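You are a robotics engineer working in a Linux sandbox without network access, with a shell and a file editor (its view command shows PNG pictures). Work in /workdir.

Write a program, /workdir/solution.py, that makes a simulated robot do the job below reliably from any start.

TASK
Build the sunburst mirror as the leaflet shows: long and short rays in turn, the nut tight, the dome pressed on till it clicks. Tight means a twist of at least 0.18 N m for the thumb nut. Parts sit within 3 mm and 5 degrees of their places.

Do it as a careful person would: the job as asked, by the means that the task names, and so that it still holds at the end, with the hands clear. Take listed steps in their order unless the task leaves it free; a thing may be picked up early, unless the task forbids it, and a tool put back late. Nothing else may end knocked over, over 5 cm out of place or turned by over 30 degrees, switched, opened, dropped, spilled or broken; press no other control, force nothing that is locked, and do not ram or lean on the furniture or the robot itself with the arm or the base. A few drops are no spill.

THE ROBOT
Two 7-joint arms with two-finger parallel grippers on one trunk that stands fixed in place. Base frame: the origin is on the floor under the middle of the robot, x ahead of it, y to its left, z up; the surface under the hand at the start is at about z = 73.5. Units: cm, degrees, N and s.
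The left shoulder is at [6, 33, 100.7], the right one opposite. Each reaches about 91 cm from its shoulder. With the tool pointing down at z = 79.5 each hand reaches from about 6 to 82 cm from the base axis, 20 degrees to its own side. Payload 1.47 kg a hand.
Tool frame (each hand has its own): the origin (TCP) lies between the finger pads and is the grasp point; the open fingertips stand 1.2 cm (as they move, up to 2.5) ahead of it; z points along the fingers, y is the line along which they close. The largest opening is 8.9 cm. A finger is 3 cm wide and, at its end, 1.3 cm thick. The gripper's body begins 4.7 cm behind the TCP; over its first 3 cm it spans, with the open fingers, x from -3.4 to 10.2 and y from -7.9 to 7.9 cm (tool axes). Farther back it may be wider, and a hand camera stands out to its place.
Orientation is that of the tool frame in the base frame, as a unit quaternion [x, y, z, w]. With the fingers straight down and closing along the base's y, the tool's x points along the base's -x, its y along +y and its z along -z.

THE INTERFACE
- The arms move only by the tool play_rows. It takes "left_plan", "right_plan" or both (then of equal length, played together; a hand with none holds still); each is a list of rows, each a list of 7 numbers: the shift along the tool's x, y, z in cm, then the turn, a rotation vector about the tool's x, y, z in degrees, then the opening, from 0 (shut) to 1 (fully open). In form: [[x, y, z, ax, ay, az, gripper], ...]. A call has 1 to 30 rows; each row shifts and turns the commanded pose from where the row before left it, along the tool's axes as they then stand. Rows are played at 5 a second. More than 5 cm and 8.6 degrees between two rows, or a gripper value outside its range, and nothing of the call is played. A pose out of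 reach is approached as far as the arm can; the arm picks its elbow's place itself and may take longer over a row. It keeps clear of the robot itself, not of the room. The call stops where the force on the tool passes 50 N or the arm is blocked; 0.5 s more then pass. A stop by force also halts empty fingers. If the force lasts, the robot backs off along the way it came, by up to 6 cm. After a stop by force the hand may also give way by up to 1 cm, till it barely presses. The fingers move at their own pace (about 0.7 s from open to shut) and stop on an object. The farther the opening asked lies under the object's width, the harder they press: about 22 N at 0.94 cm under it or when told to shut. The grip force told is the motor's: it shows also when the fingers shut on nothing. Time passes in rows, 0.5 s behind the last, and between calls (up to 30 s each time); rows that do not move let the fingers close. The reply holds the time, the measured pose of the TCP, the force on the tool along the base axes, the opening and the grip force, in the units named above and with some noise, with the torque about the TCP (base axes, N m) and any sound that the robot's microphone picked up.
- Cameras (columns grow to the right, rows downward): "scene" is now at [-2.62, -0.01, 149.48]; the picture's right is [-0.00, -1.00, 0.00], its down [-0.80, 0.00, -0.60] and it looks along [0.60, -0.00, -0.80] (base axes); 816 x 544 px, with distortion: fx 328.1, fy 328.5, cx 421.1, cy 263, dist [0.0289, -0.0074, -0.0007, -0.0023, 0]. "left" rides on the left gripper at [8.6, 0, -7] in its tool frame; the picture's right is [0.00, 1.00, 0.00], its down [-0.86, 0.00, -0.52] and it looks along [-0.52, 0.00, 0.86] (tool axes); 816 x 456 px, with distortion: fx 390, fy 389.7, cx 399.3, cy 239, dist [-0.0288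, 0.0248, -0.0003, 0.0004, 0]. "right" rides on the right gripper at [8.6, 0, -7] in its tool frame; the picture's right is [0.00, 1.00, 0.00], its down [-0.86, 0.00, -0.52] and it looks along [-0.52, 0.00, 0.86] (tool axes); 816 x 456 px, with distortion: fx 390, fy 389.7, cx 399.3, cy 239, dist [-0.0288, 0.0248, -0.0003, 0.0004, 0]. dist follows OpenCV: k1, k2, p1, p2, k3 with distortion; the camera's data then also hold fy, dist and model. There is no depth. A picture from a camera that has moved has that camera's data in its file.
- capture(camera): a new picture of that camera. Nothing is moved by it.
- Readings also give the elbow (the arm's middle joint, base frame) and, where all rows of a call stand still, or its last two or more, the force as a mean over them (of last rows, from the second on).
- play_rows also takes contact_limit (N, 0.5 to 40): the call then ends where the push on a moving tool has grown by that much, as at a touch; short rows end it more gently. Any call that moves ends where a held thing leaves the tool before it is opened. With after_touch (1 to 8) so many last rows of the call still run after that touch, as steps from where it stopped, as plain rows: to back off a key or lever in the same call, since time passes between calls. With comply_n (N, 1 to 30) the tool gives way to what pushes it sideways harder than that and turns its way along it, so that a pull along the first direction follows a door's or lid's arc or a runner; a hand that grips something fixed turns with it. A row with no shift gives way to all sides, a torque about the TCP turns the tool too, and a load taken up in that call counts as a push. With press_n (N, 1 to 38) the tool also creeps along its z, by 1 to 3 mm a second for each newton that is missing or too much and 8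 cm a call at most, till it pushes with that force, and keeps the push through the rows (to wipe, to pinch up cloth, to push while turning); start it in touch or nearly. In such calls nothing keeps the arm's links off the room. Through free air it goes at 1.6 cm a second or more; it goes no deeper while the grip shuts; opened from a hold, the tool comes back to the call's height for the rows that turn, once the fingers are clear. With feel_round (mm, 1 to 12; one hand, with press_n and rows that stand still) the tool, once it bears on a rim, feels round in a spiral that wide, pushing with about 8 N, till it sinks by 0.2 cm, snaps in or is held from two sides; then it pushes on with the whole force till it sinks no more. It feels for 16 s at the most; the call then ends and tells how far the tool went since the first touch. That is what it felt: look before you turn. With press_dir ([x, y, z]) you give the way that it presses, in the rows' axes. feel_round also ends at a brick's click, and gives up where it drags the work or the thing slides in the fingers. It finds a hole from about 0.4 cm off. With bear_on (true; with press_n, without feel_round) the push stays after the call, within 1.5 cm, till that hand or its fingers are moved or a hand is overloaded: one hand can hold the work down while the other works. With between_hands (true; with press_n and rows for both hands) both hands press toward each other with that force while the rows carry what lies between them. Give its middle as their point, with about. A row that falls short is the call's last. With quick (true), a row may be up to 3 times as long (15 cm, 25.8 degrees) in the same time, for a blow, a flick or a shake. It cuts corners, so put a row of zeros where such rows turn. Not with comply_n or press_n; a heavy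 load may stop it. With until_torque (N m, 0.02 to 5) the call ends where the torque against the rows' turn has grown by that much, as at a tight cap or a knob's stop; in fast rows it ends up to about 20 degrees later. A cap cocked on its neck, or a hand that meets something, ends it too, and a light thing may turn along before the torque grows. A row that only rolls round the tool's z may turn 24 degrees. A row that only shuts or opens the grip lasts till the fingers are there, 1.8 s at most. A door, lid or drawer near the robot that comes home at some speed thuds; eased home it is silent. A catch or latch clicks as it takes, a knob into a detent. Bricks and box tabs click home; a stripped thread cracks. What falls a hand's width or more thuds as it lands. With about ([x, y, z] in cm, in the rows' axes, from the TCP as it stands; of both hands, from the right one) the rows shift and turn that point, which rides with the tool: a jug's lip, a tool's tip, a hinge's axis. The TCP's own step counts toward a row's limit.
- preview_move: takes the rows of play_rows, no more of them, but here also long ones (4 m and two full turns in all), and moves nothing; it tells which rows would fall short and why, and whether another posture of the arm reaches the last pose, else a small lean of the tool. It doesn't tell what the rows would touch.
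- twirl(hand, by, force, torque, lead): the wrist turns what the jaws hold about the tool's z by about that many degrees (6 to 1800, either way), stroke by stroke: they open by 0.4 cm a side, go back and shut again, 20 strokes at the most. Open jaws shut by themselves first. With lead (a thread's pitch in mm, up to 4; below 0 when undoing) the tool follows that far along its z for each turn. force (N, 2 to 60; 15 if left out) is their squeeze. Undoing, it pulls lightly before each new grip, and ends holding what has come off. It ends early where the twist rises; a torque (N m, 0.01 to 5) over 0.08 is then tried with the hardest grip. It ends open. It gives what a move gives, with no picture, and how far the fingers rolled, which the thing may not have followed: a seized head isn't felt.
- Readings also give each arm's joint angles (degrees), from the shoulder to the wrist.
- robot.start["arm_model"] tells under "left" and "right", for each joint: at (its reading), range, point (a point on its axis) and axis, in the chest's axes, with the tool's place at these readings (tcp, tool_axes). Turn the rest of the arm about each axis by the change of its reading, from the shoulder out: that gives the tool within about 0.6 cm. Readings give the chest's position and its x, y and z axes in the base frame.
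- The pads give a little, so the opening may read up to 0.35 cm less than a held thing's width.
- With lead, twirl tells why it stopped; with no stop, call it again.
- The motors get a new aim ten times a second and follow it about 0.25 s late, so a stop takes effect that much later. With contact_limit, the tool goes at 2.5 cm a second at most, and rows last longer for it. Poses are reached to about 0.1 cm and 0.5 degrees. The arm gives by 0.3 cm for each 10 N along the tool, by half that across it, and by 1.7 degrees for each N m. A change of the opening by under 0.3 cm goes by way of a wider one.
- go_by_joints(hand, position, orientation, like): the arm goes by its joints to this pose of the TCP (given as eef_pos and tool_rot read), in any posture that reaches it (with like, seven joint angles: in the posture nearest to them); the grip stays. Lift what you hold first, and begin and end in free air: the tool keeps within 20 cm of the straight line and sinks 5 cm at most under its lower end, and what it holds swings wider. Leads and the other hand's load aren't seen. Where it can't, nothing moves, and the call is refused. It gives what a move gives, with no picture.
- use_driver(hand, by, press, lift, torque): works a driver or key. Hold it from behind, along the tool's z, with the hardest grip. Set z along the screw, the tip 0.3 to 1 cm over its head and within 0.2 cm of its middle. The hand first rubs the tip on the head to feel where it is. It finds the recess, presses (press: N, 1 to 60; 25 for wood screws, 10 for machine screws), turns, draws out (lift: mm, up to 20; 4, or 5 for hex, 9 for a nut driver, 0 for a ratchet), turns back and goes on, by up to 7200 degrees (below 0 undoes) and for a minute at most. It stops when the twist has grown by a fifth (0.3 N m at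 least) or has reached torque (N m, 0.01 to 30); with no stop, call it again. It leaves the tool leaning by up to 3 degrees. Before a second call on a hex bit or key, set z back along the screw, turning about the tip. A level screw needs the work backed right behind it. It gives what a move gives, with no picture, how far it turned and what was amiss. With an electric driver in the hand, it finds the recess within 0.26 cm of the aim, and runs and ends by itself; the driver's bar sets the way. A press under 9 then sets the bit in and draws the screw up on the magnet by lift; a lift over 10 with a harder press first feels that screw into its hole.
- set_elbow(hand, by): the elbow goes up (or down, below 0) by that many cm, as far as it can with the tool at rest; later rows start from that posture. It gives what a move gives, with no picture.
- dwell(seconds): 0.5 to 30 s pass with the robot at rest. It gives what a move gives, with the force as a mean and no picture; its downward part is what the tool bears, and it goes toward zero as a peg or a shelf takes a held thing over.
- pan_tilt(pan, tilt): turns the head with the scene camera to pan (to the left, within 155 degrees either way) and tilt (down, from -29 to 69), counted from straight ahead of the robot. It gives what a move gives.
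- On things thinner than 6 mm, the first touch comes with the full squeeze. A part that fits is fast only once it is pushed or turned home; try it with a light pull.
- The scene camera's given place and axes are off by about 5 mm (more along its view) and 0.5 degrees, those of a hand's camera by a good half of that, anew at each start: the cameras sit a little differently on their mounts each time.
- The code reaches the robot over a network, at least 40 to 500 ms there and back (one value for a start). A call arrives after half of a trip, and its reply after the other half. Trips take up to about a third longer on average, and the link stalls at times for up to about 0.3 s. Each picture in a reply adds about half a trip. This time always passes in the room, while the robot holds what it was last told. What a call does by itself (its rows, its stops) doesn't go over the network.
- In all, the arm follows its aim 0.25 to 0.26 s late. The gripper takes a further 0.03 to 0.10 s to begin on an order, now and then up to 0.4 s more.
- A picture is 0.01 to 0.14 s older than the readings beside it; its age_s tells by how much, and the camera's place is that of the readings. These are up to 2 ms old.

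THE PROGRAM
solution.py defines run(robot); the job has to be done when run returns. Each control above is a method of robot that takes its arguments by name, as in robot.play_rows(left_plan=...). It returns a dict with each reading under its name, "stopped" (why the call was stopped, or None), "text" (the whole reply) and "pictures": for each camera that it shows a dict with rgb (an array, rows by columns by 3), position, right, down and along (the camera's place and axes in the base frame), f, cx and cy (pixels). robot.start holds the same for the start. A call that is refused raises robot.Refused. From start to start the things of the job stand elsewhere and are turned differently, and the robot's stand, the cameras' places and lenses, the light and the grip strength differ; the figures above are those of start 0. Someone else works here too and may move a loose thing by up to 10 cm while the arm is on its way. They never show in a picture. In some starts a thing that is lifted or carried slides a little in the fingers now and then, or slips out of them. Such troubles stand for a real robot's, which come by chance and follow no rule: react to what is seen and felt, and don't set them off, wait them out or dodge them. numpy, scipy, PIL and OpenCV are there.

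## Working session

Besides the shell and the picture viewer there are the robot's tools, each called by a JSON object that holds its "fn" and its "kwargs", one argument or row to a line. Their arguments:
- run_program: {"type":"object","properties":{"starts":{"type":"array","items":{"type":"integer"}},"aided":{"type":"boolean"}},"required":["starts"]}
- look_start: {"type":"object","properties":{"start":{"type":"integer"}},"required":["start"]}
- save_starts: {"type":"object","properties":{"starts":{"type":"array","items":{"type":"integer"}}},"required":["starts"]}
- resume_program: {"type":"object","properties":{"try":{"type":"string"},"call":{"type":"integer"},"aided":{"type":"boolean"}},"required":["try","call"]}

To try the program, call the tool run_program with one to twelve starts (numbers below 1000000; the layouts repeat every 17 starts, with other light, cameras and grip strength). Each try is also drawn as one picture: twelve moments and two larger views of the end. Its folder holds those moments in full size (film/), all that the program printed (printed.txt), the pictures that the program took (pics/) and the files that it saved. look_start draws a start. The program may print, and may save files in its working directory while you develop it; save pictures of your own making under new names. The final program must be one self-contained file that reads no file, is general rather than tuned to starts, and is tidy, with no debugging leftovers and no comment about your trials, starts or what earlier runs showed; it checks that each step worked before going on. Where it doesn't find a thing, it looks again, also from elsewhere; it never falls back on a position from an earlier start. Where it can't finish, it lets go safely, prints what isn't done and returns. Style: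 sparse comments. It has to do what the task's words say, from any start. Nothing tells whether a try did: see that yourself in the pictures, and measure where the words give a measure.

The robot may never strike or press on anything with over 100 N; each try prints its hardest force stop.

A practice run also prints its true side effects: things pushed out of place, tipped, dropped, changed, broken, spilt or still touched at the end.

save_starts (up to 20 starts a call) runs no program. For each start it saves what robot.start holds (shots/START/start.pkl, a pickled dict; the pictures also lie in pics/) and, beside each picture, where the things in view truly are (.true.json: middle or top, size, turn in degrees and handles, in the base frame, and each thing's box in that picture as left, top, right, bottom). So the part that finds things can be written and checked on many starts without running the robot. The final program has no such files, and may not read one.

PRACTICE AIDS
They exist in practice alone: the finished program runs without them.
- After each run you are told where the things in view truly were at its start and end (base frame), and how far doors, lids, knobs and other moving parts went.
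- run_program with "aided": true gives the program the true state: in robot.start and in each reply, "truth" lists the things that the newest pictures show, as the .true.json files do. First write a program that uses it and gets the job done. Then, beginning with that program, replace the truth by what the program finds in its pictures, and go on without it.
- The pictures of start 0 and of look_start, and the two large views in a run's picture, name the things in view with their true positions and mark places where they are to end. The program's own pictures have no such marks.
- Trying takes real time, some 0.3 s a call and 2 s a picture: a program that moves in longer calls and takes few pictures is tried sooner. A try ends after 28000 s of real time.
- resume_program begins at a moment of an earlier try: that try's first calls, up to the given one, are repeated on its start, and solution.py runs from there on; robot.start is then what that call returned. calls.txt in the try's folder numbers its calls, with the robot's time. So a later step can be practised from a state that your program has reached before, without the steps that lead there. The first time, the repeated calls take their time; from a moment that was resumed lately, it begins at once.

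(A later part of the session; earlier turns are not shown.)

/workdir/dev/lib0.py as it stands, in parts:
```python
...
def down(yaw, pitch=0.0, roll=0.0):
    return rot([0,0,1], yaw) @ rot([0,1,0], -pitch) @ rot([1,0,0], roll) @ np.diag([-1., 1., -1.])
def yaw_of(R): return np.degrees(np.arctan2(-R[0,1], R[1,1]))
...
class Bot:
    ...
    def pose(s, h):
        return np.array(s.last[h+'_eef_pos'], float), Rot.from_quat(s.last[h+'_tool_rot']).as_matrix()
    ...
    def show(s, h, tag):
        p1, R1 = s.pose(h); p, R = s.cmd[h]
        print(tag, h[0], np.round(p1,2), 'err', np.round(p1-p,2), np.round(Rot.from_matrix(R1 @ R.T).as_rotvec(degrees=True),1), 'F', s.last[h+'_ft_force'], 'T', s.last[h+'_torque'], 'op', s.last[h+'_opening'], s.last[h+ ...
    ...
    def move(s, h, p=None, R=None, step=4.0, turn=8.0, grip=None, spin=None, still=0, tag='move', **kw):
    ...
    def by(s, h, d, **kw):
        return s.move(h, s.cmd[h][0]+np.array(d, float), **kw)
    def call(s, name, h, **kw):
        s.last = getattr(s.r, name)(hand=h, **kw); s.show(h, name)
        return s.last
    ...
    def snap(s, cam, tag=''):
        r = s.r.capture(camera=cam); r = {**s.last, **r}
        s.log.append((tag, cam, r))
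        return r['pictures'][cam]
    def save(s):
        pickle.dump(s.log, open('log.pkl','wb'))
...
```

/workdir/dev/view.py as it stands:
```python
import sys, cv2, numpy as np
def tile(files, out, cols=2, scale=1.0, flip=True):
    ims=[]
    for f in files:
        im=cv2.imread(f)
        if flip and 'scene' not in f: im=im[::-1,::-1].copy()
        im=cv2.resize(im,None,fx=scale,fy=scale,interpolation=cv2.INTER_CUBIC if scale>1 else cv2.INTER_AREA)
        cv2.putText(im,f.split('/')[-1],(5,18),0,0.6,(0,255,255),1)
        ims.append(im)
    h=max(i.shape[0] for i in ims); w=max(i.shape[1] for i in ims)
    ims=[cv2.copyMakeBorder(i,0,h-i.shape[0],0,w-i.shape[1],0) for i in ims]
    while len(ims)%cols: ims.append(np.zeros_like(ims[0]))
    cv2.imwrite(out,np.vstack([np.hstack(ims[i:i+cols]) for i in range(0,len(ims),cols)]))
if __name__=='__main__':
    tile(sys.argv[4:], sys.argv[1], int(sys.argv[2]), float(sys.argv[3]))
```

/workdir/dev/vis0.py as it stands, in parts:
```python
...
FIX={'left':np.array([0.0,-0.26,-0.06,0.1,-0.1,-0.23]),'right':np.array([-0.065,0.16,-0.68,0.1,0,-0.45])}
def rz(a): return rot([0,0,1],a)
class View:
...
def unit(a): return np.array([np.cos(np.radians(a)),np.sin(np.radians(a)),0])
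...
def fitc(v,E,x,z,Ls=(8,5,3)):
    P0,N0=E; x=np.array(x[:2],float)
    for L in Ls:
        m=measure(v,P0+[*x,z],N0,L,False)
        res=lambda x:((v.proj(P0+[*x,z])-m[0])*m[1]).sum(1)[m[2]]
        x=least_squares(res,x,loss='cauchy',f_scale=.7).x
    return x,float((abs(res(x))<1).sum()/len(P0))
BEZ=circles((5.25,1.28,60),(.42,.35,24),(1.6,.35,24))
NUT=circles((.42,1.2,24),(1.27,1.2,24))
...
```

{"fn": "resume_program", "kwargs": {
  "try": "006_start0",
  "call": 76,
  "aided": true
}}

```text
start 0: the program ran to its end; ended at 205 s after 62 calls; force stops 0; side effects: sun dish is still touched; picture: runs/010_start0/film.png
truly, at the start (base frame, cm): slotted mirror hub middle [55.0, 2.2, 74.9], turned -81.0 degrees; long gold ray middle [59.9, 13.8, 74.2], turned 8.0 degrees; short silver ray middle [43.7, -17.4, 74.2], turned -112.0 degrees; long gold ray middle [47.8, 22.3, 74.2], turned 136.0 degrees; short silver ray middle [43.8, -36.8, 74.2], turned 32.0 degrees; long gold ray middle [46.8, 32.3, 74.2], turned -11.0 degrees; short silver ray middle [36.2, -27.4, 74.2], turned 90.0 degrees; long gold ray middle [56.2, 34.9, 74.2], turned -89.0 degrees; short silver ray middle [44.8, 0.7, 74.2], turned 69.0 degrees; long gold ray middle [69.7, 6.4, 74.2], turned 170.0 degrees; short silver ray middle [38.4, 2.8, 74.2], turned -68.0 degrees; long gold ray middle [76.0, 22.9, 74.2], turned -171.0 degrees; short silver ray middle [52.1, -31.9, 74.2], turned -98.0 degrees; round mirror bezel middle [70.4, 40.8, 74.2], turned -119.0 degrees; thumb nut middle [49.3, -8.6, 74.1], turned 120.0 degrees; mirror dome middle [53.0, -20.8, 74.6], turned 110.0 degrees
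truly, at the end (base frame, cm): slotted mirror hub middle [54.7, 2.2, 74.9], turned -80.0 degrees; long gold ray middle [59.9, 13.8, 74.2], turned 8.0 degrees; short silver ray middle [43.7, -17.4, 74.2], turned -112.0 degrees; long gold ray middle [49.2, 8.8, 74.2], turned 130.0 degrees; short silver ray middle [43.8, -36.8, 74.2], turned 32.0 degrees; long gold ray middle [46.8, 32.3, 74.2], turned -11.0 degrees; short silver ray middle [36.2, -27.4, 74.2], turned 90.0 degrees; long gold ray middle [56.2, 34.9, 74.2], turned -89.0 degrees; short silver ray middle [44.8, 0.7, 74.2], turned 69.0 degrees; long gold ray middle [69.7, 6.4, 74.2], turned 170.0 degrees; short silver ray middle [38.4, 2.8, 74.2], turned -68.0 degrees; long gold ray middle [76.0, 22.9, 74.2], turned -171.0 degrees; short silver ray middle [52.1, -31.9, 74.2], turned -98.0 degrees; round mirror bezel middle [70.4, 41.0, 76.1], turned -120.0 degrees; thumb nut middle [49.3, -8.6, 74.1], turned 120.0 degrees; mirror dome middle [53.0, -20.8, 74.6], turned 110.0 degrees
.] t 162.9 
move l [70.42 41.14 76.1 ] err [0.15 0.11 0.1 ] [-0.  -0.   0.1] F [0.5, 0.2, 3.8] T [0.0, 0.03, -0.04] op 5.36 0.1 j [ -7  49   0  79   0  52 -97] el [ 31.  37. 116.] t 164.8 
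move l [70.22 41.03 79.71] err [-0.05  0.   -0.29] [-0.  -0.   0.1] F [-0.9, 0.4, 0.1] T [-0.02, -0.02, -0.01] op 5.36 0.1 j [ -7  45   0  79   0  55 -96] el [ 30.  36. 117.] t 166.7 
truth [('round mirror bezel', [70.3, 41.1, 74.2], array([ 0.08,  0.07, -5.51]), -120.0, 0)]
move l [65.57 41.11 80.05] err [0.07 0.01 0.05] [ 0.1  0.1 -0.2] F [0.0, -0.2, -0.5] T [0.05, -0.01, -0.03] op 2.26 0.1 j [ -8  36   0  94  -1  49 -98] el [ 28.  36. 121.] t 168.8 
move l [65.61 41.02 76.89] err [ 0.11 -0.08 -0.01] [ 0.1  0.1 -0.2] F [-0.6, -0.9, 0.4] T [0.02, 0.04, 0.0] op 2.26 0.1 j [ -8  39   1  95  -1  46 -97] el [ 28.  36. 120.] t 171.0 
floor l [65.62 41.03 76.41] err [ 0.12 -0.07  0.31] [ 0.2 -0.  -0.2] F [-0.1, -0.6, 0.0] T [0.01, -0.01, 0.03] op 2.26 0.2 j [ -8  40   1  95  -1  45 -97] el [ 28.  36. 120.] t 173.1 ['stopped in row 7 (left hand): TOUCH']
move l [65.53 41.03 76.52] err [-0.09  0.    0.06] [0. 0. 0.] F [0.4, 0.8, -0.1] T [0.01, -0.02, 0.0] op 2.26 0.1 j [ -8  40   1  95  -1  45 -97] el [ 28.  36. 120.] t 174.0 
grip l [65.54 41.01 76.52] err [-0.08 -0.02  0.06] [0. 0. 0.] F [0.3, -0.3, 0.6] T [0.06, 0.0, -0.04] op 0.92 21.1 j [ -8  40   1  95  -1  45 -97] el [ 28.  36. 120.] t 175.7 
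truth [('round mirror bezel', [70.4, 41.0, 74.2], array([ 4.86, -0.01, -2.32]), -120.0, 0)]
lift l [65.6  41.08 78.48] err [-0.02  0.05  0.02] [-0.1  0.1  0. ] F [0.7, -0.4, -1.0] T [0.0, 0.03, 0.01] op 0.92 21.7 j [ -8  38   1  95  -1  48 -97] el [ 28.  36. 121.] t 177.1 
truth [('round mirror bezel', [70.4, 41.1, 76.2], array([ 4.8 ,  0.02, -2.28]), -120.0, 0)]
move l [57.45 41.01 78.45] err [-0.17 -0.02 -0.01] [-0.1  0.1  0. ] F [0.8, -0.1, -0.5] T [-0.02, 0.0, -0.01] op 0.92 22.0 j [-10  25   1 117  -1  39 -98] el [ 23.  36. 125.] t 178.5 
move l [65.57 41.04 78.47] err [-0.05  0.01  0.01] [-0.1  0.1  0. ] F [-0.2, 0.5, -1.1] T [0.01, 0.0, 0.04] op 0.92 22.0 j [ -9  38   2  95  -2  48 -97] el [ 28.  36. 121.] t 180.3 
move l [65.59 41.02 78.49] err [-0.03 -0.01  0.03] [-0.1  0.1  0. ] F [-0.8, 0.3, -0.2] T [-0.02, 0.05, 0.0] op 0.92 21.6 j [ -9  38   2  95  -2  48 -97] el [ 28.  36. 121.] t 183.3 
truth [('round mirror bezel', [70.4, 41.0, 76.2], array([ 4.81, -0.02, -2.29]), -120.0, 0)]
truth [('round mirror bezel', [70.4, 41.0, 76.1], array([ 4.81, -0.02, -2.39]), -120.0, 0)]
```

```bash
cd /workdir; sed 's/ j \[.*\] t / t /' runs/010_start0/printed.txt | cut -c1-200; python3 dev/view.py tmp/a.png 4 .5 $(ls runs/010_start0/pics/*left.png | awk -F/ '$4>"094"')
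```

```text
move l [70.33 40.87 80.12] err [-0.13  0.11  0.12] [ 0.   0.  -0.3] F [0.3, -0.6, 0.1] T [0.01, 0.01, 0.0] op 5.31 0.0 t 93.8 
floor l [70.47 40.82 76.75] err [0.01 0.06 0.15] [ 0.1 -0.1 -0.2] F [-0.3, 0.5, -0.3] T [-0.02, 0.02, -0.01] op 5.31 0.0 t 95.9 
floor l [70.45 40.9  76.14] err [-0.01  0.14  0.34] [ 0.2 -0.  -0.2] F [0.1, 0.1, 0.6] T [-0.01, -0.01, -0.03] op 5.31 0.0 t 98.5 ['stopped in row 8 (left hand): TOUCH']
grip l [70.44 40.9  76.12] err [-0.01  0.   -0.02] [0. 0. 0.] F [-0.3, 0.0, 0.2] T [-0.05, 0.02, -0.01] op 6.57 0.0 t 100.4 
truth [('round mirror bezel', [70.4, 40.8, 74.2], array([-0.04, -0.1 , -1.92]), -120.0, 0)]
lift l [70.38 40.91 77.06] err [-0.07  0.01 -0.08] [0. 0. 0.] F [-0.7, -0.3, -1.2] T [0.01, -0.01, 0.01] op 6.57 0.1 t 101.6 
truth [('round mirror bezel', [70.4, 40.8, 75.2], array([ 0.02, -0.11, -1.86]), -120.0, 0)]
move l [62.35 40.69 76.96] err [-0.1  -0.21 -0.18] [-0.1 -0.2 -0. ] F [-0.2, 0.0, -0.4] T [0.04, 0.04, 0.02] op 6.57 0.1 t 103.2 
move l [70.37 40.82 76.64] err [-0.08 -0.08 -0.5 ] [0. 0. 0.] F [0.3, -0.8, -0.9] T [-0.03, 0.02, 0.0] op 6.57 0.0 t 104.5 
move l [70.37 40.82 76.69] err [-0.08 -0.08 -0.45] [0. 0. 0.] F [1.2, -1.3, -0.2] T [-0.01, -0.02, 0.03] op 6.57 0.0 t 107.4 
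truth [('round mirror bezel', [70.4, 40.8, 74.8], array([ 0.03, -0.02, -1.89]), -120.0, 1)]
put l [70.5  40.84 75.86] err [ 0.05 -0.06  0.22] [0. 0. 0.] F [-0.6, -0.4, 1.3] T [-0.03, -0.02, -0.03] op 6.57 0.0 t 111.4 ['stopped in row 15 (left hand): TOUCH']
move l [70.5  40.92 76.13] err [ 0.    0.08 -0.03] [0. 0. 0.] F [-0.7, -0.4, -1.0] T [-0.01, 0.03, 0.0] op 6.52 0.0 t 112.3 
move l [70.5  40.9  76.13] err [ 0.    0.06 -0.03] [0. 0. 0.] F [-0.1, -0.4, 0.5] T [0.06, -0.02, -0.01] op 5.26 0.1 t 114.6 
move l [70.53 40.8  80.01] err [ 0.03 -0.04 -0.15] [0. 0. 0.] F [0.3, -0.9, -0.5] T [0.02, -0.01, 0.0] op 5.26 0.0 t 116.2 
truth [('round mirror bezel', [70.5, 40.9, 74.2], array([-0.03,  0.1 , -5.81]), -120.0, 0)]
move l [70.63 40.9  80.05] err [0.13 0.   0.05] [ 0.1 -0.1 -0.2] F [-0.2, 0.6, -1.1] T [0.02, -0.04, 0.03] op 5.26 0.1 t 118.2 
floor l [70.45 40.99 76.57] err [-0.05  0.09 -0.03] [ 0.2 -0.  -0.2] F [0.0, 0.9, -0.7] T [0.05, -0.02, -0.02] op 5.26 0.0 t 120.3 
floor l [70.48 41.   76.14] err [-0.02  0.1   0.34] [ 0.2 -0.  -0.2] F [-0.5, -0.3, 0.1] T [-0.01, -0.01, 0.0] op 5.26 0.1 t 122.4 ['stopped in row 7 (left hand): TOUCH']
grip l [70.48 41.01 76.11] err [ 0.    0.01 -0.03] [0. 0. 0.] F [0.0, -0.1, -0.2] T [-0.02, 0.01, 0.03] op 7.04 0.1 t 124.3 
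truth [('round mirror bezel', [70.5, 40.9, 74.3], array([ 0.02, -0.11, -1.81]), -120.0, 2)]
lift l [70.49 41.01 77.07] err [ 0.01  0.01 -0.07] [0. 0. 0.] F [0.6, -0.1, -0.7] T [0.01, -0.01, 0.02] op 7.04 0.0 t 125.7 
truth [('round mirror bezel', [70.5, 40.9, 75.3], array([ 0.01, -0.11, -1.77]), -120.0, 2)]
move l [62.5  40.99 77.17] err [ 0.02 -0.01  0.03] [-0.1 -0.1 -0. ] F [0.7, -0.2, -1.4] T [-0.02, 0.03, -0.03] op 7.04 0.0 t 127.3 
move l [70.68 41.1  77.03] err [ 0.2   0.1  -0.11] [-0.1  0.1  0. ] F [0.0, -0.1, -0.1] T [0.02, -0.02, -0.01] op 7.04 0.1 t 128.4 
move l [70.63 41.09 77.01] err [ 0.15  0.09 -0.13] [0. 0. 0.] F [0.0, -0.8, -0.9] T [-0.03, 0.04, 0.0] op 7.04 0.1 t 131.3 
truth [('round mirror bezel', [70.6, 41.0, 75.2], array([-0.03, -0.09, -1.81]), -120.0, 2)]
put l [70.56 40.91 75.85] err [ 0.08 -0.09  0.21] [-0.1 -0.1 -0. ] F [0.5, 0.3, 0.1] T [0.0, -0.06, 0.02] op 7.07 0.0 t 135.7 ['stopped in row 15 (left hand): TOUCH']
move l [70.45 40.89 76.16] err [-0.11 -0.02  0.01] [0.1 0.1 0. ] F [0.2, 0.2, -1.0] T [0.01, -0.02, 0.01] op 7.05 0.0 t 136.6 
move l [70.48 40.89 76.18] err [-0.08 -0.02  0.03] [-0.  -0.   0.6] F [-0.7, 0.2, 0.2] T [-0.03, 0.0, -0.02] op 5.33 0.1 t 138.6 
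move l [70.47 40.93 80.12] err [-0.09  0.02 -0.03] [-0.  -0.   0.5] F [0.2, -0.1, 0.0] T [0.02, -0.01, -0.02] op 5.33 0.0 t 140.2 
truth [('round mirror bezel', [70.4, 40.9, 74.2], array([-0.07, -0.03, -5.92]), -120.0, 0)]
move l [70.35 40.93 79.95] err [-0.05  0.03 -0.05] [ 0.2 -0.   0.4] F [-0.1, 0.6, -0.7] T [-0.03, 0.03, -0.01] op 5.33 0.1 t 142.2 
floor l [70.3  40.94 76.58] err [-0.1   0.04 -0.02] [ 0.1 -0.1  0.4] F [-0.5, 0.1, 1.3] T [0.01, 0.02, 0.0] op 5.33 0.0 t 144.4 
floor l [70.32 40.95 76.12] err [-0.08  0.05  0.32] [ 0.2 -0.   0.3] F [0.5, 0.7, 1.2] T [-0.02, 0.02, 0.03] op 5.33 0.5 t 146.3 ['stopped in row 6 (left hand): TOUCH']
grip l [70.33 40.96 76.1 ] err [ 0.01  0.01 -0.02] [0. 0. 0.] F [0.3, 0.0, -1.1] T [0.02, 0.0, -0.03] op 7.71 0.0 t 148.4 
truth [('round mirror bezel', [70.3, 40.9, 74.6], array([-0.03, -0.06, -1.5 ]), -119.0, 0)]
lift l [70.3  40.97 77.32] err [-0.02  0.02  0.2 ] [-0.1 -0.1 -0. ] F [0.1, 0.4, -0.3] T [0.02, -0.06, 0.01] op 7.71 0.1 t 150.4 
truth [('round mirror bezel', [70.3, 41.0, 75.8], array([ 0.  ,  0.03, -1.52]), -119.0, 0)]
move l [62.41 40.87 77.24] err [ 0.09 -0.08  0.12] [0. 0. 0.] F [-0.4, -0.3, -1.4] T [0.02, -0.02, -0.01] op 7.71 0.1 t 152.6 
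move l [70.29 41.04 77.  ] err [-0.03  0.09 -0.12] [-0.1 -0.1  0.2] F [1.4, -0.7, -1.3] T [0.0, 0.01, 0.01] op 7.71 0.1 t 154.4 
move l [70.27 41.02 76.99] err [-0.05  0.07 -0.13] [0. 0. 0.] F [0.3, 0.1, -0.4] T [-0.02, 0.01, 0.01] op 7.71 0.1 t 157.4 
truth [('round mirror bezel', [70.3, 41.0, 75.5], array([ 0.03, -0.02, -1.49]), -119.0, 0)]
put l [70.27 41.03 75.7 ] err [-0.05  0.08  0.08] [0. 0. 0.] F [0.3, 0.1, 0.5] T [0.05, -0.02, 0.0] op 7.73 0.1 t 161.9 ['stopped in row 15 (left hand): TOUCH']
move l [70.38 41.1  75.99] err [ 0.11  0.07 -0.01] [0. 0. 0.] F [0.4, 0.5, -0.9] T [-0.01, -0.01, -0.02] op 7.73 0.0 t 162.9 
move l [70.42 41.14 76.1 ] err [0.15 0.11 0.1 ] [-0.  -0.   0.1] F [0.5, 0.2, 3.8] T [0.0, 0.03, -0.04] op 5.36 0.1 t 164.8 
move l [70.22 41.03 79.71] err [-0.05  0.   -0.29] [-0.  -0.   0.1] F [-0.9, 0.4, 0.1] T [-0.02, -0.02, -0.01] op 5.36 0.1 t 166.7 
truth [('round mirror bezel', [70.3, 41.1, 74.2], array([ 0.08,  0.07, -5.51]), -120.0, 0)]
move l [65.57 41.11 80.05] err [0.07 0.01 0.05] [ 0.1  0.1 -0.2] F [0.0, -0.2, -0.5] T [0.05, -0.01, -0.03] op 2.26 0.1 t 168.8 
move l [65.61 41.02 76.89] err [ 0.11 -0.08 -0.01] [ 0.1  0.1 -0.2] F [-0.6, -0.9, 0.4] T [0.02, 0.04, 0.0] op 2.26 0.1 t 171.0 
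floor l [65.62 41.03 76.41] err [ 0.12 -0.07  0.31] [ 0.2 -0.  -0.2] F [-0.1, -0.6, 0.0] T [0.01, -0.01, 0.03] op 2.26 0.2 t 173.1 ['stopped in row 7 (left hand): TOUCH']
move l [65.53 41.03 76.52] err [-0.09  0.    0.06] [0. 0. 0.] F [0.4, 0.8, -0.1] T [0.01, -0.02, 0.0] op 2.26 0.1 t 174.0 
grip l [65.54 41.01 76.52] err [-0.08 -0.02  0.06] [0. 0. 0.] F [0.3, -0.3, 0.6] T [0.06, 0.0, -0.04] op 0.92 21.1 t 175.7 
truth [('round mirror bezel', [70.4, 41.0, 74.2], array([ 4.86, -0.01, -2.32]), -120.0, 0)]
lift l [65.6  41.08 78.48] err [-0.02  0.05  0.02] [-0.1  0.1  0. ] F [0.7, -0.4, -1.0] T [0.0, 0.03, 0.01] op 0.92 21.7 t 177.1 
truth [('round mirror bezel', [70.4, 41.1, 76.2], array([ 4.8 ,  0.02, -2.28]), -120.0, 0)]
move l [57.45 41.01 78.45] err [-0.17 -0.02 -0.01] [-0.1  0.1  0. ] F [0.8, -0.1, -0.5] T [-0.02, 0.0, -0.01] op 0.92 22.0 t 178.5 
move l [65.57 41.04 78.47] err [-0.05  0.01  0.01] [-0.1  0.1  0. ] F [-0.2, 0.5, -1.1] T [0.01, 0.0, 0.04] op 0.92 22.0 t 180.3 
move l [65.59 41.02 78.49] err [-0.03 -0.01  0.03] [-0.1  0.1  0. ] F [-0.8, 0.3, -0.2] T [-0.02, 0.05, 0.0] op 0.92 21.6 t 183.3 
truth [('round mirror bezel', [70.4, 41.0, 76.2], array([ 4.81, -0.02, -2.29]), -120.0, 0)]
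truth [('round mirror bezel', [70.4, 41.0, 76.1], array([ 4.81, -0.02, -2.39]), -120.0, 0)]
```

View /workdir/tmp/a.png

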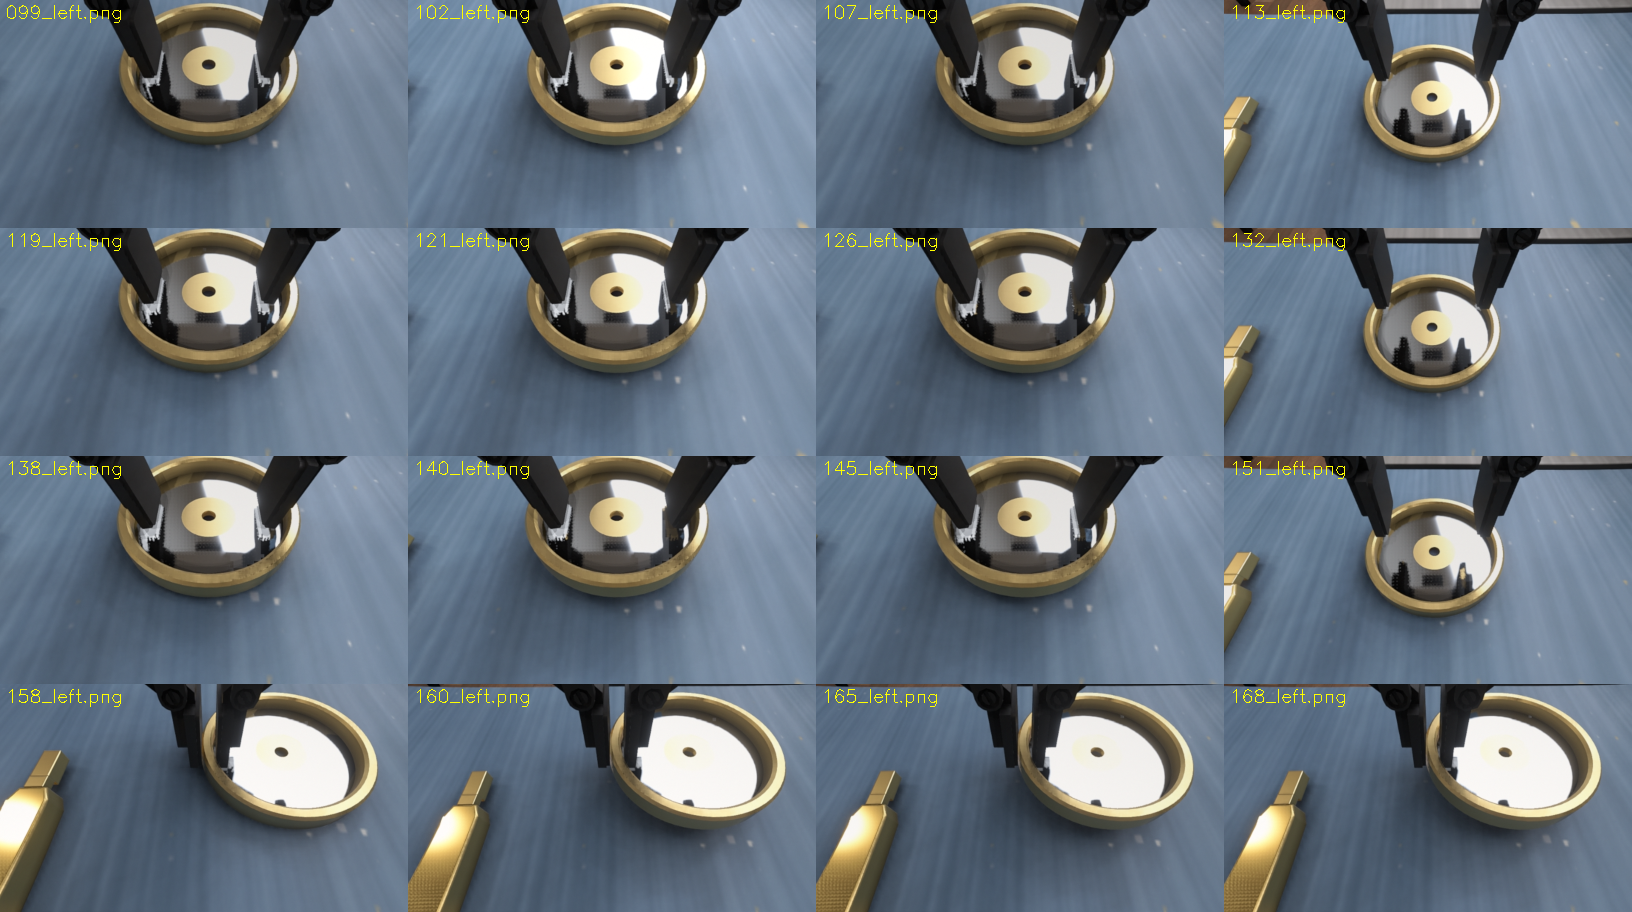

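```bash
cd /workdir; cat > dev/e7.py <<'EOF'
def tr(b,names,cam='left'):
    b.snap(cam,'t'); T=[t for t in b.log[-1][2]['truth'] if any(n in t['name'] for n in names.split())]
    p=b.pose('left')[0]
    print('truth',[(t['name'][-5:],t['centre'],np.round(np.array(t['centre'])-p,2).tolist(),t.get('yaw'),t.get('tilt')) for t in T]); return T
def run(robot):
    b = Bot(robot); L='left'; Rr='right'
    c=np.array([70.46,40.76,0]); yaw=90; H=np.array([54.7,2.2,0])
    b.move(L, c+[0,0,80], down(yaw), grip=.6)
    b.move(L, c+[0,0,76.6], step=.5, contact_limit=4, tag='floor')
    b.by(L,[0,0,-.8], step=.1, contact_limit=2, tag='floor')
    b.move(L, grip=.8, still=4, tag='grip'); z0=b.pose(L)[0][2]
    b.by(L,[0,0,4],tag='lift')
    b.move(L,H+[0,0,z0+4],down(yaw))
    for dx in ([.3,0],[0,.3],[.2,0],[.1,0],[0,0]):
        b.move(L,H+[*dx,z0+3.0],down(yaw)); tr(b,'bezel hub')
        b.by(L,[0,0,-2.1],step=.12,contact_limit=3,tag='down'); h=b.pose(L)[0][2]-z0; print('height',h)
        tr(b,'bezel hub')
        if h<1.6: break
        b.by(L,[0,0,.7])
    b.by(L,[0,0,.4]); b.move(L,grip=.6,still=3); b.by(L,[0,0,7]); T=tr(b,'bezel hub')
    H[:2]=T[0]['centre'][:2]
    n=np.array([49.3,-8.55,0]); yaw=160
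    b.move(L,n+[0,0,83],down(yaw),grip=.5)
    b.move(L,n+[0,0,78]); b.move(L,n+[0,0,76.15],step=.5,contact_limit=5)
    b.move(L, grip=0, still=3, tag='grip'); z0=b.pose(L)[0][2]
    b.by(L,[0,0,4],tag='lift')
    def inhand(E,off):
        v=View(b.snap(L,'lifted'),FIX[L]); p,R=b.pose(L); y=yaw_of(R)
        x,q=fitc(v,E,p+rz(y)@off,73.5+p[2]-z0); d=rz(-y)@[x[0]-p[0],x[1]-p[1],0]; print('inhand',d,q); return d
    d=inhand(NUT,[0,0,0])
    b.move(L,H+unit(yaw)*4+[0,0,z0+4],down(yaw))
    x,q=fitc(View(b.snap(L,'bez'),FIX[L]),BEZ,H,74.85); print('bez',x,q)
    b.move(L,H-rz(yaw)@d+[0,0,z0+3.2],down(yaw)); tr(b,'nut hub')
    b.by(L,[0,0,-1.5],step=.1,contact_limit=3,tag='down'); print('height',b.pose(L)[0][2]-z0); tr(b,'nut hub')
    b.save()
    for k in range(3):
        r=b.call('twirl',L,by=360,lead=1.25); print('height',b.pose(L)[0][2]-z0)
        tr(b,'nut hub')
EOF
cat dev/lib0.py dev/vis0.py dev/e7.py > solution.py
```

```text
(no output)
```

{"fn": "resume_program", "kwargs": {
  "try": "006_start0",
  "call": 76,
  "aided": true
}}

```text
start 0: the program ran to its end; ended at 216 s after 42 calls; force stops 0; side effects: none; picture: runs/011_start0/film.png
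truly, at the start (base frame, cm): slotted mirror hub middle [55.0, 2.2, 74.9], turned -81.0 degrees; long gold ray middle [59.9, 13.8, 74.2], turned 8.0 degrees; short silver ray middle [43.7, -17.4, 74.2], turned -112.0 degrees; long gold ray middle [47.8, 22.3, 74.2], turned 136.0 degrees; short silver ray middle [43.8, -36.8, 74.2], turned 32.0 degrees; long gold ray middle [46.8, 32.3, 74.2], turned -11.0 degrees; short silver ray middle [36.2, -27.4, 74.2], turned 90.0 degrees; long gold ray middle [56.2, 34.9, 74.2], turned -89.0 degrees; short silver ray middle [44.8, 0.7, 74.2], turned 69.0 degrees; long gold ray middle [69.7, 6.4, 74.2], turned 170.0 degrees; short silver ray middle [38.4, 2.8, 74.2], turned -68.0 degrees; long gold ray middle [76.0, 22.9, 74.2], turned -171.0 degrees; short silver ray middle [52.1, -31.9, 74.2], turned -98.0 degrees; round mirror bezel middle [70.4, 40.8, 74.2], turned -119.0 degrees; thumb nut middle [49.3, -8.6, 74.1], turned 120.0 degrees; mirror dome middle [53.0, -20.8, 74.6], turned 110.0 degrees
truly, at the end (base frame, cm): slotted mirror hub middle [55.0, 2.5, 74.9], turned 172.0 degrees; long gold ray middle [69.4, 12.0, 74.2], turned 76.0 degrees; short silver ray middle [43.7, -17.4, 74.2], turned -112.0 degrees; long gold ray middle [62.8, 5.8, 74.2], turned 23.0 degrees; short silver ray middle [43.8, -36.8, 74.2], turned 32.0 degrees; long gold ray middle [46.8, 32.3, 74.2], turned -11.0 degrees; short silver ray middle [36.2, -27.4, 74.2], turned 90.0 degrees; long gold ray middle [56.2, 34.9, 74.2], turned -89.0 degrees; short silver ray middle [44.8, 0.7, 74.2], turned 69.0 degrees; short silver ray middle [38.4, 2.8, 74.2], turned -68.0 degrees; long gold ray middle [76.0, 22.9, 74.2], turned -171.0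 degrees; short silver ray middle [52.1, -31.9, 74.2], turned -98.0 degrees; round mirror bezel middle [54.9, 2.5, 75.5], turned 131.0 degrees; thumb nut middle [55.0, 2.5, 76.3], turned 117.0 degrees; mirror dome middle [53.0, -20.8, 74.6], turned 110.0 degrees; black mirror tile middle [42.8, -49.8, 74.2], turned 80.0 degrees
l [49.37 -8.41 76.03] err [ 0.07  0.14 -0.12] [ 0.2 -0.   0.2] F [-0.2, -1.1, 0.3] T [-0.04, 0.02, 0.01] op 2.99 21.6 j [49 40 -7 96  6 45 20] el [ 22.  16. 120.] t 132.9 
lift l [49.35 -8.5  80.04] err [ 0.05  0.05 -0.11] [ 0.2 -0.   0.2] F [0.1, -0.7, 0.4] T [0.04, 0.04, 0.03] op 2.99 21.9 j [50 36 -7 95  5 49 21] el [ 20.  17. 121.] t 134.0 
inhand [-0.0554328  -0.00596189  0.        ] 0.8958333333333334
move l [50.95  3.7  79.93] err [-0.09  0.03 -0.1 ] [ 0.1 -0.   0.2] F [-0.7, -0.2, -0.8] T [-0.04, -0.01, 0.04] op 2.99 21.5 j [ 41  26  -8 112   5  42  10] el [ 20.  22. 125.] t 135.8 
bez [54.79106771  2.35893994] 0.3055555555555556
move l [54.75  2.43 79.09] err [ 0.    0.12 -0.14] [ 0.1 -0.   0.2] F [0.7, -0.6, -0.1] T [-0.01, -0.01, 0.0] op 2.99 22.1 j [ 39  33  -8 102   6  45   8] el [ 22.  21. 122.] t 137.4 
truth [('r hub', [54.8, 2.3, 74.9], [0.05, -0.13, -4.19], -80.0, 0), ('b nut', [54.8, 2.4, 77.2], [0.05, -0.03, -1.89], 120.0, 0)]
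down l [54.77  2.45 78.56] err [0.02 0.14 0.83] [ 0.2 -0.   0.2] F [-0.1, 0.1, 0.2] T [-0.02, 0.0, -0.02] op 2.92 22.5 j [ 39  34  -8 102   6  45   8] el [ 22.  21. 122.] t 140.0 ['stopped in row 7 (left hand): TOUCH']
height 2.530000000000001
truth [('r hub', [54.8, 2.4, 74.9], [0.03, -0.05, -3.66], -80.0, 0), ('b nut', [54.8, 2.4, 76.7], [0.03, -0.05, -1.86], 118.0, 0)]
twirl l [54.86  2.54 78.5 ] err [ 0.09  0.09 -0.06] [ -0.2  -0.1 179.9] F [-0.6, 0.1, 1.1] T [0.01, 0.01, -0.01] op 4.45 0.0 j [   2   39   34  101  -28   48 -150] el [ 28.  29. 121.] t 159.5 ['fingers rolled: 360.0', 'strokes: 3']
height 2.469999999999999
truth [('r hub', [54.8, 2.5, 74.9], [-0.06, -0.04, -3.6], -130.0, 0), ('b nut', [54.8, 2.5, 76.5], [-0.06, -0.04, -2.0], 117.0, 0)]
twirl l [54.71  2.62 78.37] err [-0.06  0.17 -0.19] [ -0.4  -0.3 179.7] F [-1.0, 0.0, -0.4] T [-0.01, -0.03, 0.03] op 4.45 0.0 j [   0   40   37  102  -31   49 -148] el [ 28.  30. 120.] t 187.2 ['fingers rolled: 360.0', 'strokes: 3']
height 2.3400000000000034
truth [('r hub', [54.9, 2.6, 74.9], [0.19, -0.02, -3.47], -172.0, 0), ('b nut', [54.9, 2.6, 76.4], [0.19, -0.02, -1.97], 117.0, 0)]
twirl l [54.88  2.54 78.3 ] err [ 0.11  0.09 -0.26] [ -0.1  -0.7 179.8] F [0.4, 0.5, 0.5] T [0.01, 0.0, 0.05] op 4.45 0.0 j [  -1   41   39  101  -33   50 -147] el [ 29.  30. 120.] t 215.2 ['fingers rolled: 360.0', 'strokes: 3']
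height 2.269999999999996
truth [('r hub', [55.0, 2.5, 74.9], [0.12, -0.04, -3.4], 172.0, 0), ('b nut', [55.0, 2.5, 76.3], [0.12, -0.04, -2.0], 117.0, 0)]
```

```bash
cd /workdir; sed 's/ j \[.*\] t / t /' runs/011_start0/printed.txt | cut -c1-250; python3 dev/view.py tmp/a.png 4 .5 $(ls runs/011_start0/pics/*left.png | awk -F/ '$4>"094"')
```

```text
move l [70.22 41.07 80.19] err [-0.24  0.31  0.19] [0.4 0.1 0.2] F [0.0, 0.2, 0.1] T [-0.05, -0.01, 0.0] op 5.31 0.0 t 94.0 
floor l [70.47 40.85 76.74] err [0.01 0.09 0.14] [0.4 0.1 0.2] F [-0.2, 0.5, -0.3] T [-0.02, 0.02, -0.01] op 5.31 0.0 t 96.1 
floor l [70.44 40.87 76.15] err [-0.02  0.11  0.35] [0.4 0.1 0.2] F [0.1, 0.1, 0.6] T [-0.01, -0.04, -0.03] op 5.31 0.0 t 98.7 ['stopped in row 8 (left hand): TOUCH']
grip l [70.44 40.87 76.13] err [ 0.    0.   -0.02] [0. 0. 0.] F [-0.3, 0.0, 0.1] T [-0.04, 0.02, -0.01] op 7.09 0.0 t 100.6 
lift l [70.3  40.75 79.86] err [-0.14 -0.12 -0.29] [-0.   0.2 -0.1] F [-1.1, 0.4, -1.2] T [-0.02, -0.04, 0.0] op 7.09 0.1 t 101.5 
move l [54.76  2.53 80.18] err [0.06 0.33 0.05] [-0.2 -0.1 -0.2] F [0.1, -0.2, -0.9] T [-0.04, 0.02, 0.04] op 7.09 0.0 t 105.1 
move l [54.93  2.39 79.04] err [-0.07  0.19 -0.09] [-0.2 -0.1 -0.2] F [0.4, 0.4, -0.9] T [-0.04, -0.01, 0.02] op 7.09 0.0 t 106.8 
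truth [('r hub', [54.7, 2.2, 74.9], [-0.23, -0.19, -4.14], -80.0, 0), ('bezel', [54.9, 2.3, 77.3], [-0.03, -0.09, -1.74], -120.0, 1)]
down l [54.82  2.32 78.51] err [-0.18  0.12  1.48] [-0.2  0.  -0.2] F [-0.4, 0.3, -0.3] T [0.05, -0.05, 0.02] op 7.09 0.0 t 109.5 ['stopped in row 8 (left hand): TOUCH']
height 2.3800000000000097
truth [('r hub', [54.7, 2.2, 74.9], [-0.12, -0.12, -3.61], -80.0, 0), ('bezel', [54.8, 2.3, 76.9], [-0.02, -0.02, -1.61], -120.0, 1)]
move l [54.82  2.35 79.19] err [ 0.    0.03 -0.02] [-0.1 -0.1  0. ] F [0.0, 1.3, -0.4] T [-0.04, 0.0, 0.01] op 7.09 0.1 t 110.7 
move l [54.78  2.42 79.1 ] err [ 0.08 -0.08 -0.03] [-0.2 -0.1 -0.2] F [-0.1, -0.2, 0.5] T [0.02, -0.01, -0.01] op 7.09 0.1 t 111.6 
truth [('r hub', [54.7, 2.2, 74.9], [-0.08, -0.22, -4.2], -80.0, 0), ('bezel', [54.7, 2.4, 77.5], [-0.08, -0.02, -1.6], -120.0, 1)]
down l [54.74  2.41 78.5 ] err [ 0.04 -0.09  1.47] [-0.2 -0.1 -0.2] F [-0.4, -0.1, -0.1] T [0.02, 0.02, -0.01] op 7.11 0.2 t 114.4 ['stopped in row 9 (left hand): TOUCH']
height 2.3700000000000045
truth [('r hub', [54.7, 2.2, 74.9], [-0.04, -0.21, -3.6], -80.0, 0), ('bezel', [54.6, 2.4, 76.9], [-0.14, -0.01, -1.6], -121.0, 1)]
move l [54.79  2.47 79.18] err [ 0.05  0.06 -0.02] [0. 0. 0.] F [0.8, 0.3, -1.6] T [-0.02, 0.02, -0.01] op 7.08 0.0 t 115.7 
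move l [54.99  2.24 79.14] err [0.09 0.04 0.01] [ 0.2 -0.1  0.3] F [-0.8, 0.1, -0.9] T [-0.02, 0.02, -0.05] op 7.08 0.1 t 116.6 
truth [('r hub', [54.7, 2.2, 74.9], [-0.29, -0.04, -4.24], -80.0, 0), ('bezel', [54.9, 2.2, 77.6], [-0.09, -0.04, -1.54], -120.0, 1)]
down l [54.92  2.33 77.06] err [0.02 0.13 0.03] [ 0.3 -0.   0.3] F [0.7, -0.6, 1.1] T [0.04, 0.07, 0.02] op 7.13 0.0 t 121.3 
height 0.9300000000000068
truth [('r hub', [54.8, 2.3, 74.9], [-0.12, -0.03, -2.16], -80.0, 0), ('bezel', [54.8, 2.3, 75.5], [-0.12, -0.03, -1.56], -120.0, 1)]
move l [54.85  2.35 77.26] err [-0.05  0.15 -0.17] [ 0.3 -0.   0.3] F [-0.6, -0.1, -1.2] T [-0.03, 0.0, 0.0] op 7.05 0.0 t 122.7 
move l [54.9   2.26 77.47] err [-0.    0.06  0.04] [ 0.3 -0.   0.3] F [-1.0, -1.2, 3.2] T [0.04, 0.08, 0.0] op 5.37 0.5 t 124.4 
move l [54.92  2.25 84.22] err [ 0.02  0.05 -0.21] [ 0.3 -0.   0.3] F [0.1, 0.3, -0.6] T [0.02, 0.01, -0.02] op 5.33 0.1 t 125.6 
truth [('r hub', [54.8, 2.3, 74.9], [-0.12, 0.05, -9.32], -80.0, 0), ('bezel', [54.8, 2.4, 75.5], [-0.12, 0.15, -8.72], -120.0, 1)]
move l [49.46 -8.4  82.87] err [ 0.16  0.15 -0.13] [ 0.2 -0.   0.5] F [0.0, 0.8, 0.2] T [-0.03, 0.01, -0.04] op 4.43 0.0 t 128.4 
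move l [49.46 -8.34 77.74] err [ 0.16  0.21 -0.26] [ 0.2 -0.   0.2] F [0.2, -0.6, 0.3] T [-0.01, -0.05, 0.03] op 4.43 0.0 t 129.7 
move l [49.38 -8.41 76.03] err [ 0.08  0.14 -0.12] [ 0.2 -0.   0.2] F [1.0, 0.0, 0.5] T [-0.01, -0.01, 0.0] op 4.43 0.1 t 131.2 
grip l [49.37 -8.41 76.03] err [ 0.07  0.14 -0.12] [ 0.2 -0.   0.2] F [-0.2, -1.1, 0.3] T [-0.04, 0.02, 0.01] op 2.99 21.6 t 132.9 
lift l [49.35 -8.5  80.04] err [ 0.05  0.05 -0.11] [ 0.2 -0.   0.2] F [0.1, -0.7, 0.4] T [0.04, 0.04, 0.03] op 2.99 21.9 t 134.0 
inhand [-0.0554328  -0.00596189  0.        ] 0.8958333333333334
move l [50.95  3.7  79.93] err [-0.09  0.03 -0.1 ] [ 0.1 -0.   0.2] F [-0.7, -0.2, -0.8] T [-0.04, -0.01, 0.04] op 2.99 21.5 t 135.8 
bez [54.79106771  2.35893994] 0.3055555555555556
move l [54.75  2.43 79.09] err [ 0.    0.12 -0.14] [ 0.1 -0.   0.2] F [0.7, -0.6, -0.1] T [-0.01, -0.01, 0.0] op 2.99 22.1 t 137.4 
truth [('r hub', [54.8, 2.3, 74.9], [0.05, -0.13, -4.19], -80.0, 0), ('b nut', [54.8, 2.4, 77.2], [0.05, -0.03, -1.89], 120.0, 0)]
down l [54.77  2.45 78.56] err [0.02 0.14 0.83] [ 0.2 -0.   0.2] F [-0.1, 0.1, 0.2] T [-0.02, 0.0, -0.02] op 2.92 22.5 t 140.0 ['stopped in row 7 (left hand): TOUCH']
height 2.530000000000001
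truth [('r hub', [54.8, 2.4, 74.9], [0.03, -0.05, -3.66], -80.0, 0), ('b nut', [54.8, 2.4, 76.7], [0.03, -0.05, -1.86], 118.0, 0)]
twirl l [54.86  2.54 78.5 ] err [ 0.09  0.09 -0.06] [ -0.2  -0.1 179.9] F [-0.6, 0.1, 1.1] T [0.01, 0.01, -0.01] op 4.45 0.0 t 159.5 ['fingers rolled: 360.0', 'strokes: 3']
height 2.469999999999999
truth [('r hub', [54.8, 2.5, 74.9], [-0.06, -0.04, -3.6], -130.0, 0), ('b nut', [54.8, 2.5, 76.5], [-0.06, -0.04, -2.0], 117.0, 0)]
twirl l [54.71  2.62 78.37] err [-0.06  0.17 -0.19] [ -0.4  -0.3 179.7] F [-1.0, 0.0, -0.4] T [-0.01, -0.03, 0.03] op 4.45 0.0 t 187.2 ['fingers rolled: 360.0', 'strokes: 3']
height 2.3400000000000034
truth [('r hub', [54.9, 2.6, 74.9], [0.19, -0.02, -3.47], -172.0, 0), ('b nut', [54.9, 2.6, 76.4], [0.19, -0.02, -1.97], 117.0, 0)]
twirl l [54.88  2.54 78.3 ] err [ 0.11  0.09 -0.26] [ -0.1  -0.7 179.8] F [0.4, 0.5, 0.5] T [0.01, 0.0, 0.05] op 4.45 0.0 t 215.2 ['fingers rolled: 360.0', 'strokes: 3']
height 2.269999999999996
truth [('r hub', [55.0, 2.5, 74.9], [0.12, -0.04, -3.4], 172.0, 0), ('b nut', [55.0, 2.5, 76.3], [0.12, -0.04, -2.0], 117.0, 0)]
```

View /workdir/tmp/a.png

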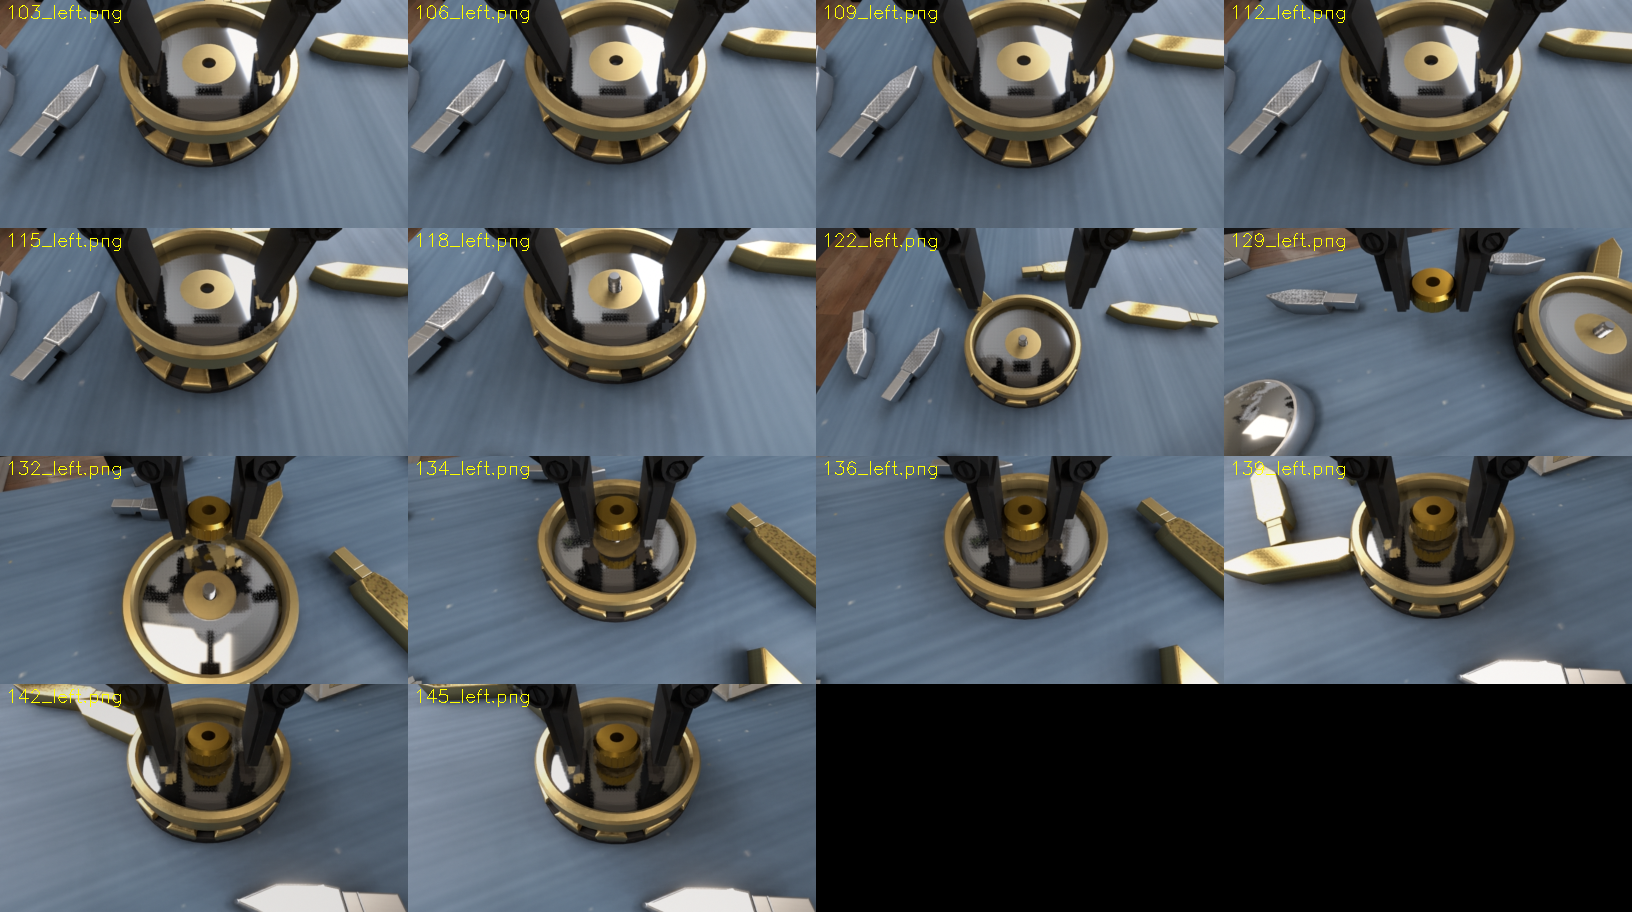

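```bash
cd /workdir; tail -12 runs/011_start0/calls.txt; cat > dev/e8.py <<'EOF'
def tr(b,names,cam='left'):
    b.snap(cam,'t'); T=[t for t in b.log[-1][2]['truth'] if any(n in t['name'] for n in names.split())]
    p=b.pose('left')[0]
    print('truth',[(t['name'][-5:],t['centre'],np.round(np.array(t['centre'])-p,2).tolist(),t.get('yaw'),t.get('tilt')) for t in T]); return T
def run(robot):
    b = Bot(robot); L='left'
    def play(rows,tag,**kw):
        b.last=robot.play_rows(left_plan=[[float(v) for v in r] for r in rows],**kw); b.cmd[L]=b.pose(L); b.show(L,tag+' yaw %.0f'%yaw_of(b.pose(L)[1])); return b.last
    p0=b.pose(L)[0]
    play([[0,0,0,0,0,20,0]]*5,'turn',press_n=8)
    tr(b,'nut hub')
    for k in range(16):
        play([[0,0,0,0,0,0,.48]]+[[0,0,0,0,0,-20,.48]]*10,'back')
        play([[0,0,0,0,0,0,0]],'shut')
        r=play([[0,0,0,0,0,0,0]]*2+[[0,0,0,0,0,20,0]]*10,'turn',press_n=8,until_torque=.14)
        if k%3==0: tr(b,'nut hub')
        if r['stopped']: break
    tr(b,'nut hub')
    play([[0,0,0,0,0,0,0]]*5,'still')
    for k in range(8):
        r=play([[0,0,0,0,0,0,0]]*2+[[0,0,0,0,0,2,0]]*3+[[0,0,0,0,0,0,0]]*4,'tight',press_n=15,bear_on=True)
        tr(b,'nut hub')
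EOF
cat dev/lib0.py dev/vis0.py dev/e8.py > solution.py
```

```text
107 135.8 s play_rows
108 136.2 s capture
109 137.4 s play_rows
110 137.7 s capture
111 140.0 s play_rows
112 140.2 s capture
113 159.5 s twirl
114 159.8 s capture
115 187.2 s twirl
116 187.4 s capture
117 215.2 s twirl
118 215.5 s capture
```

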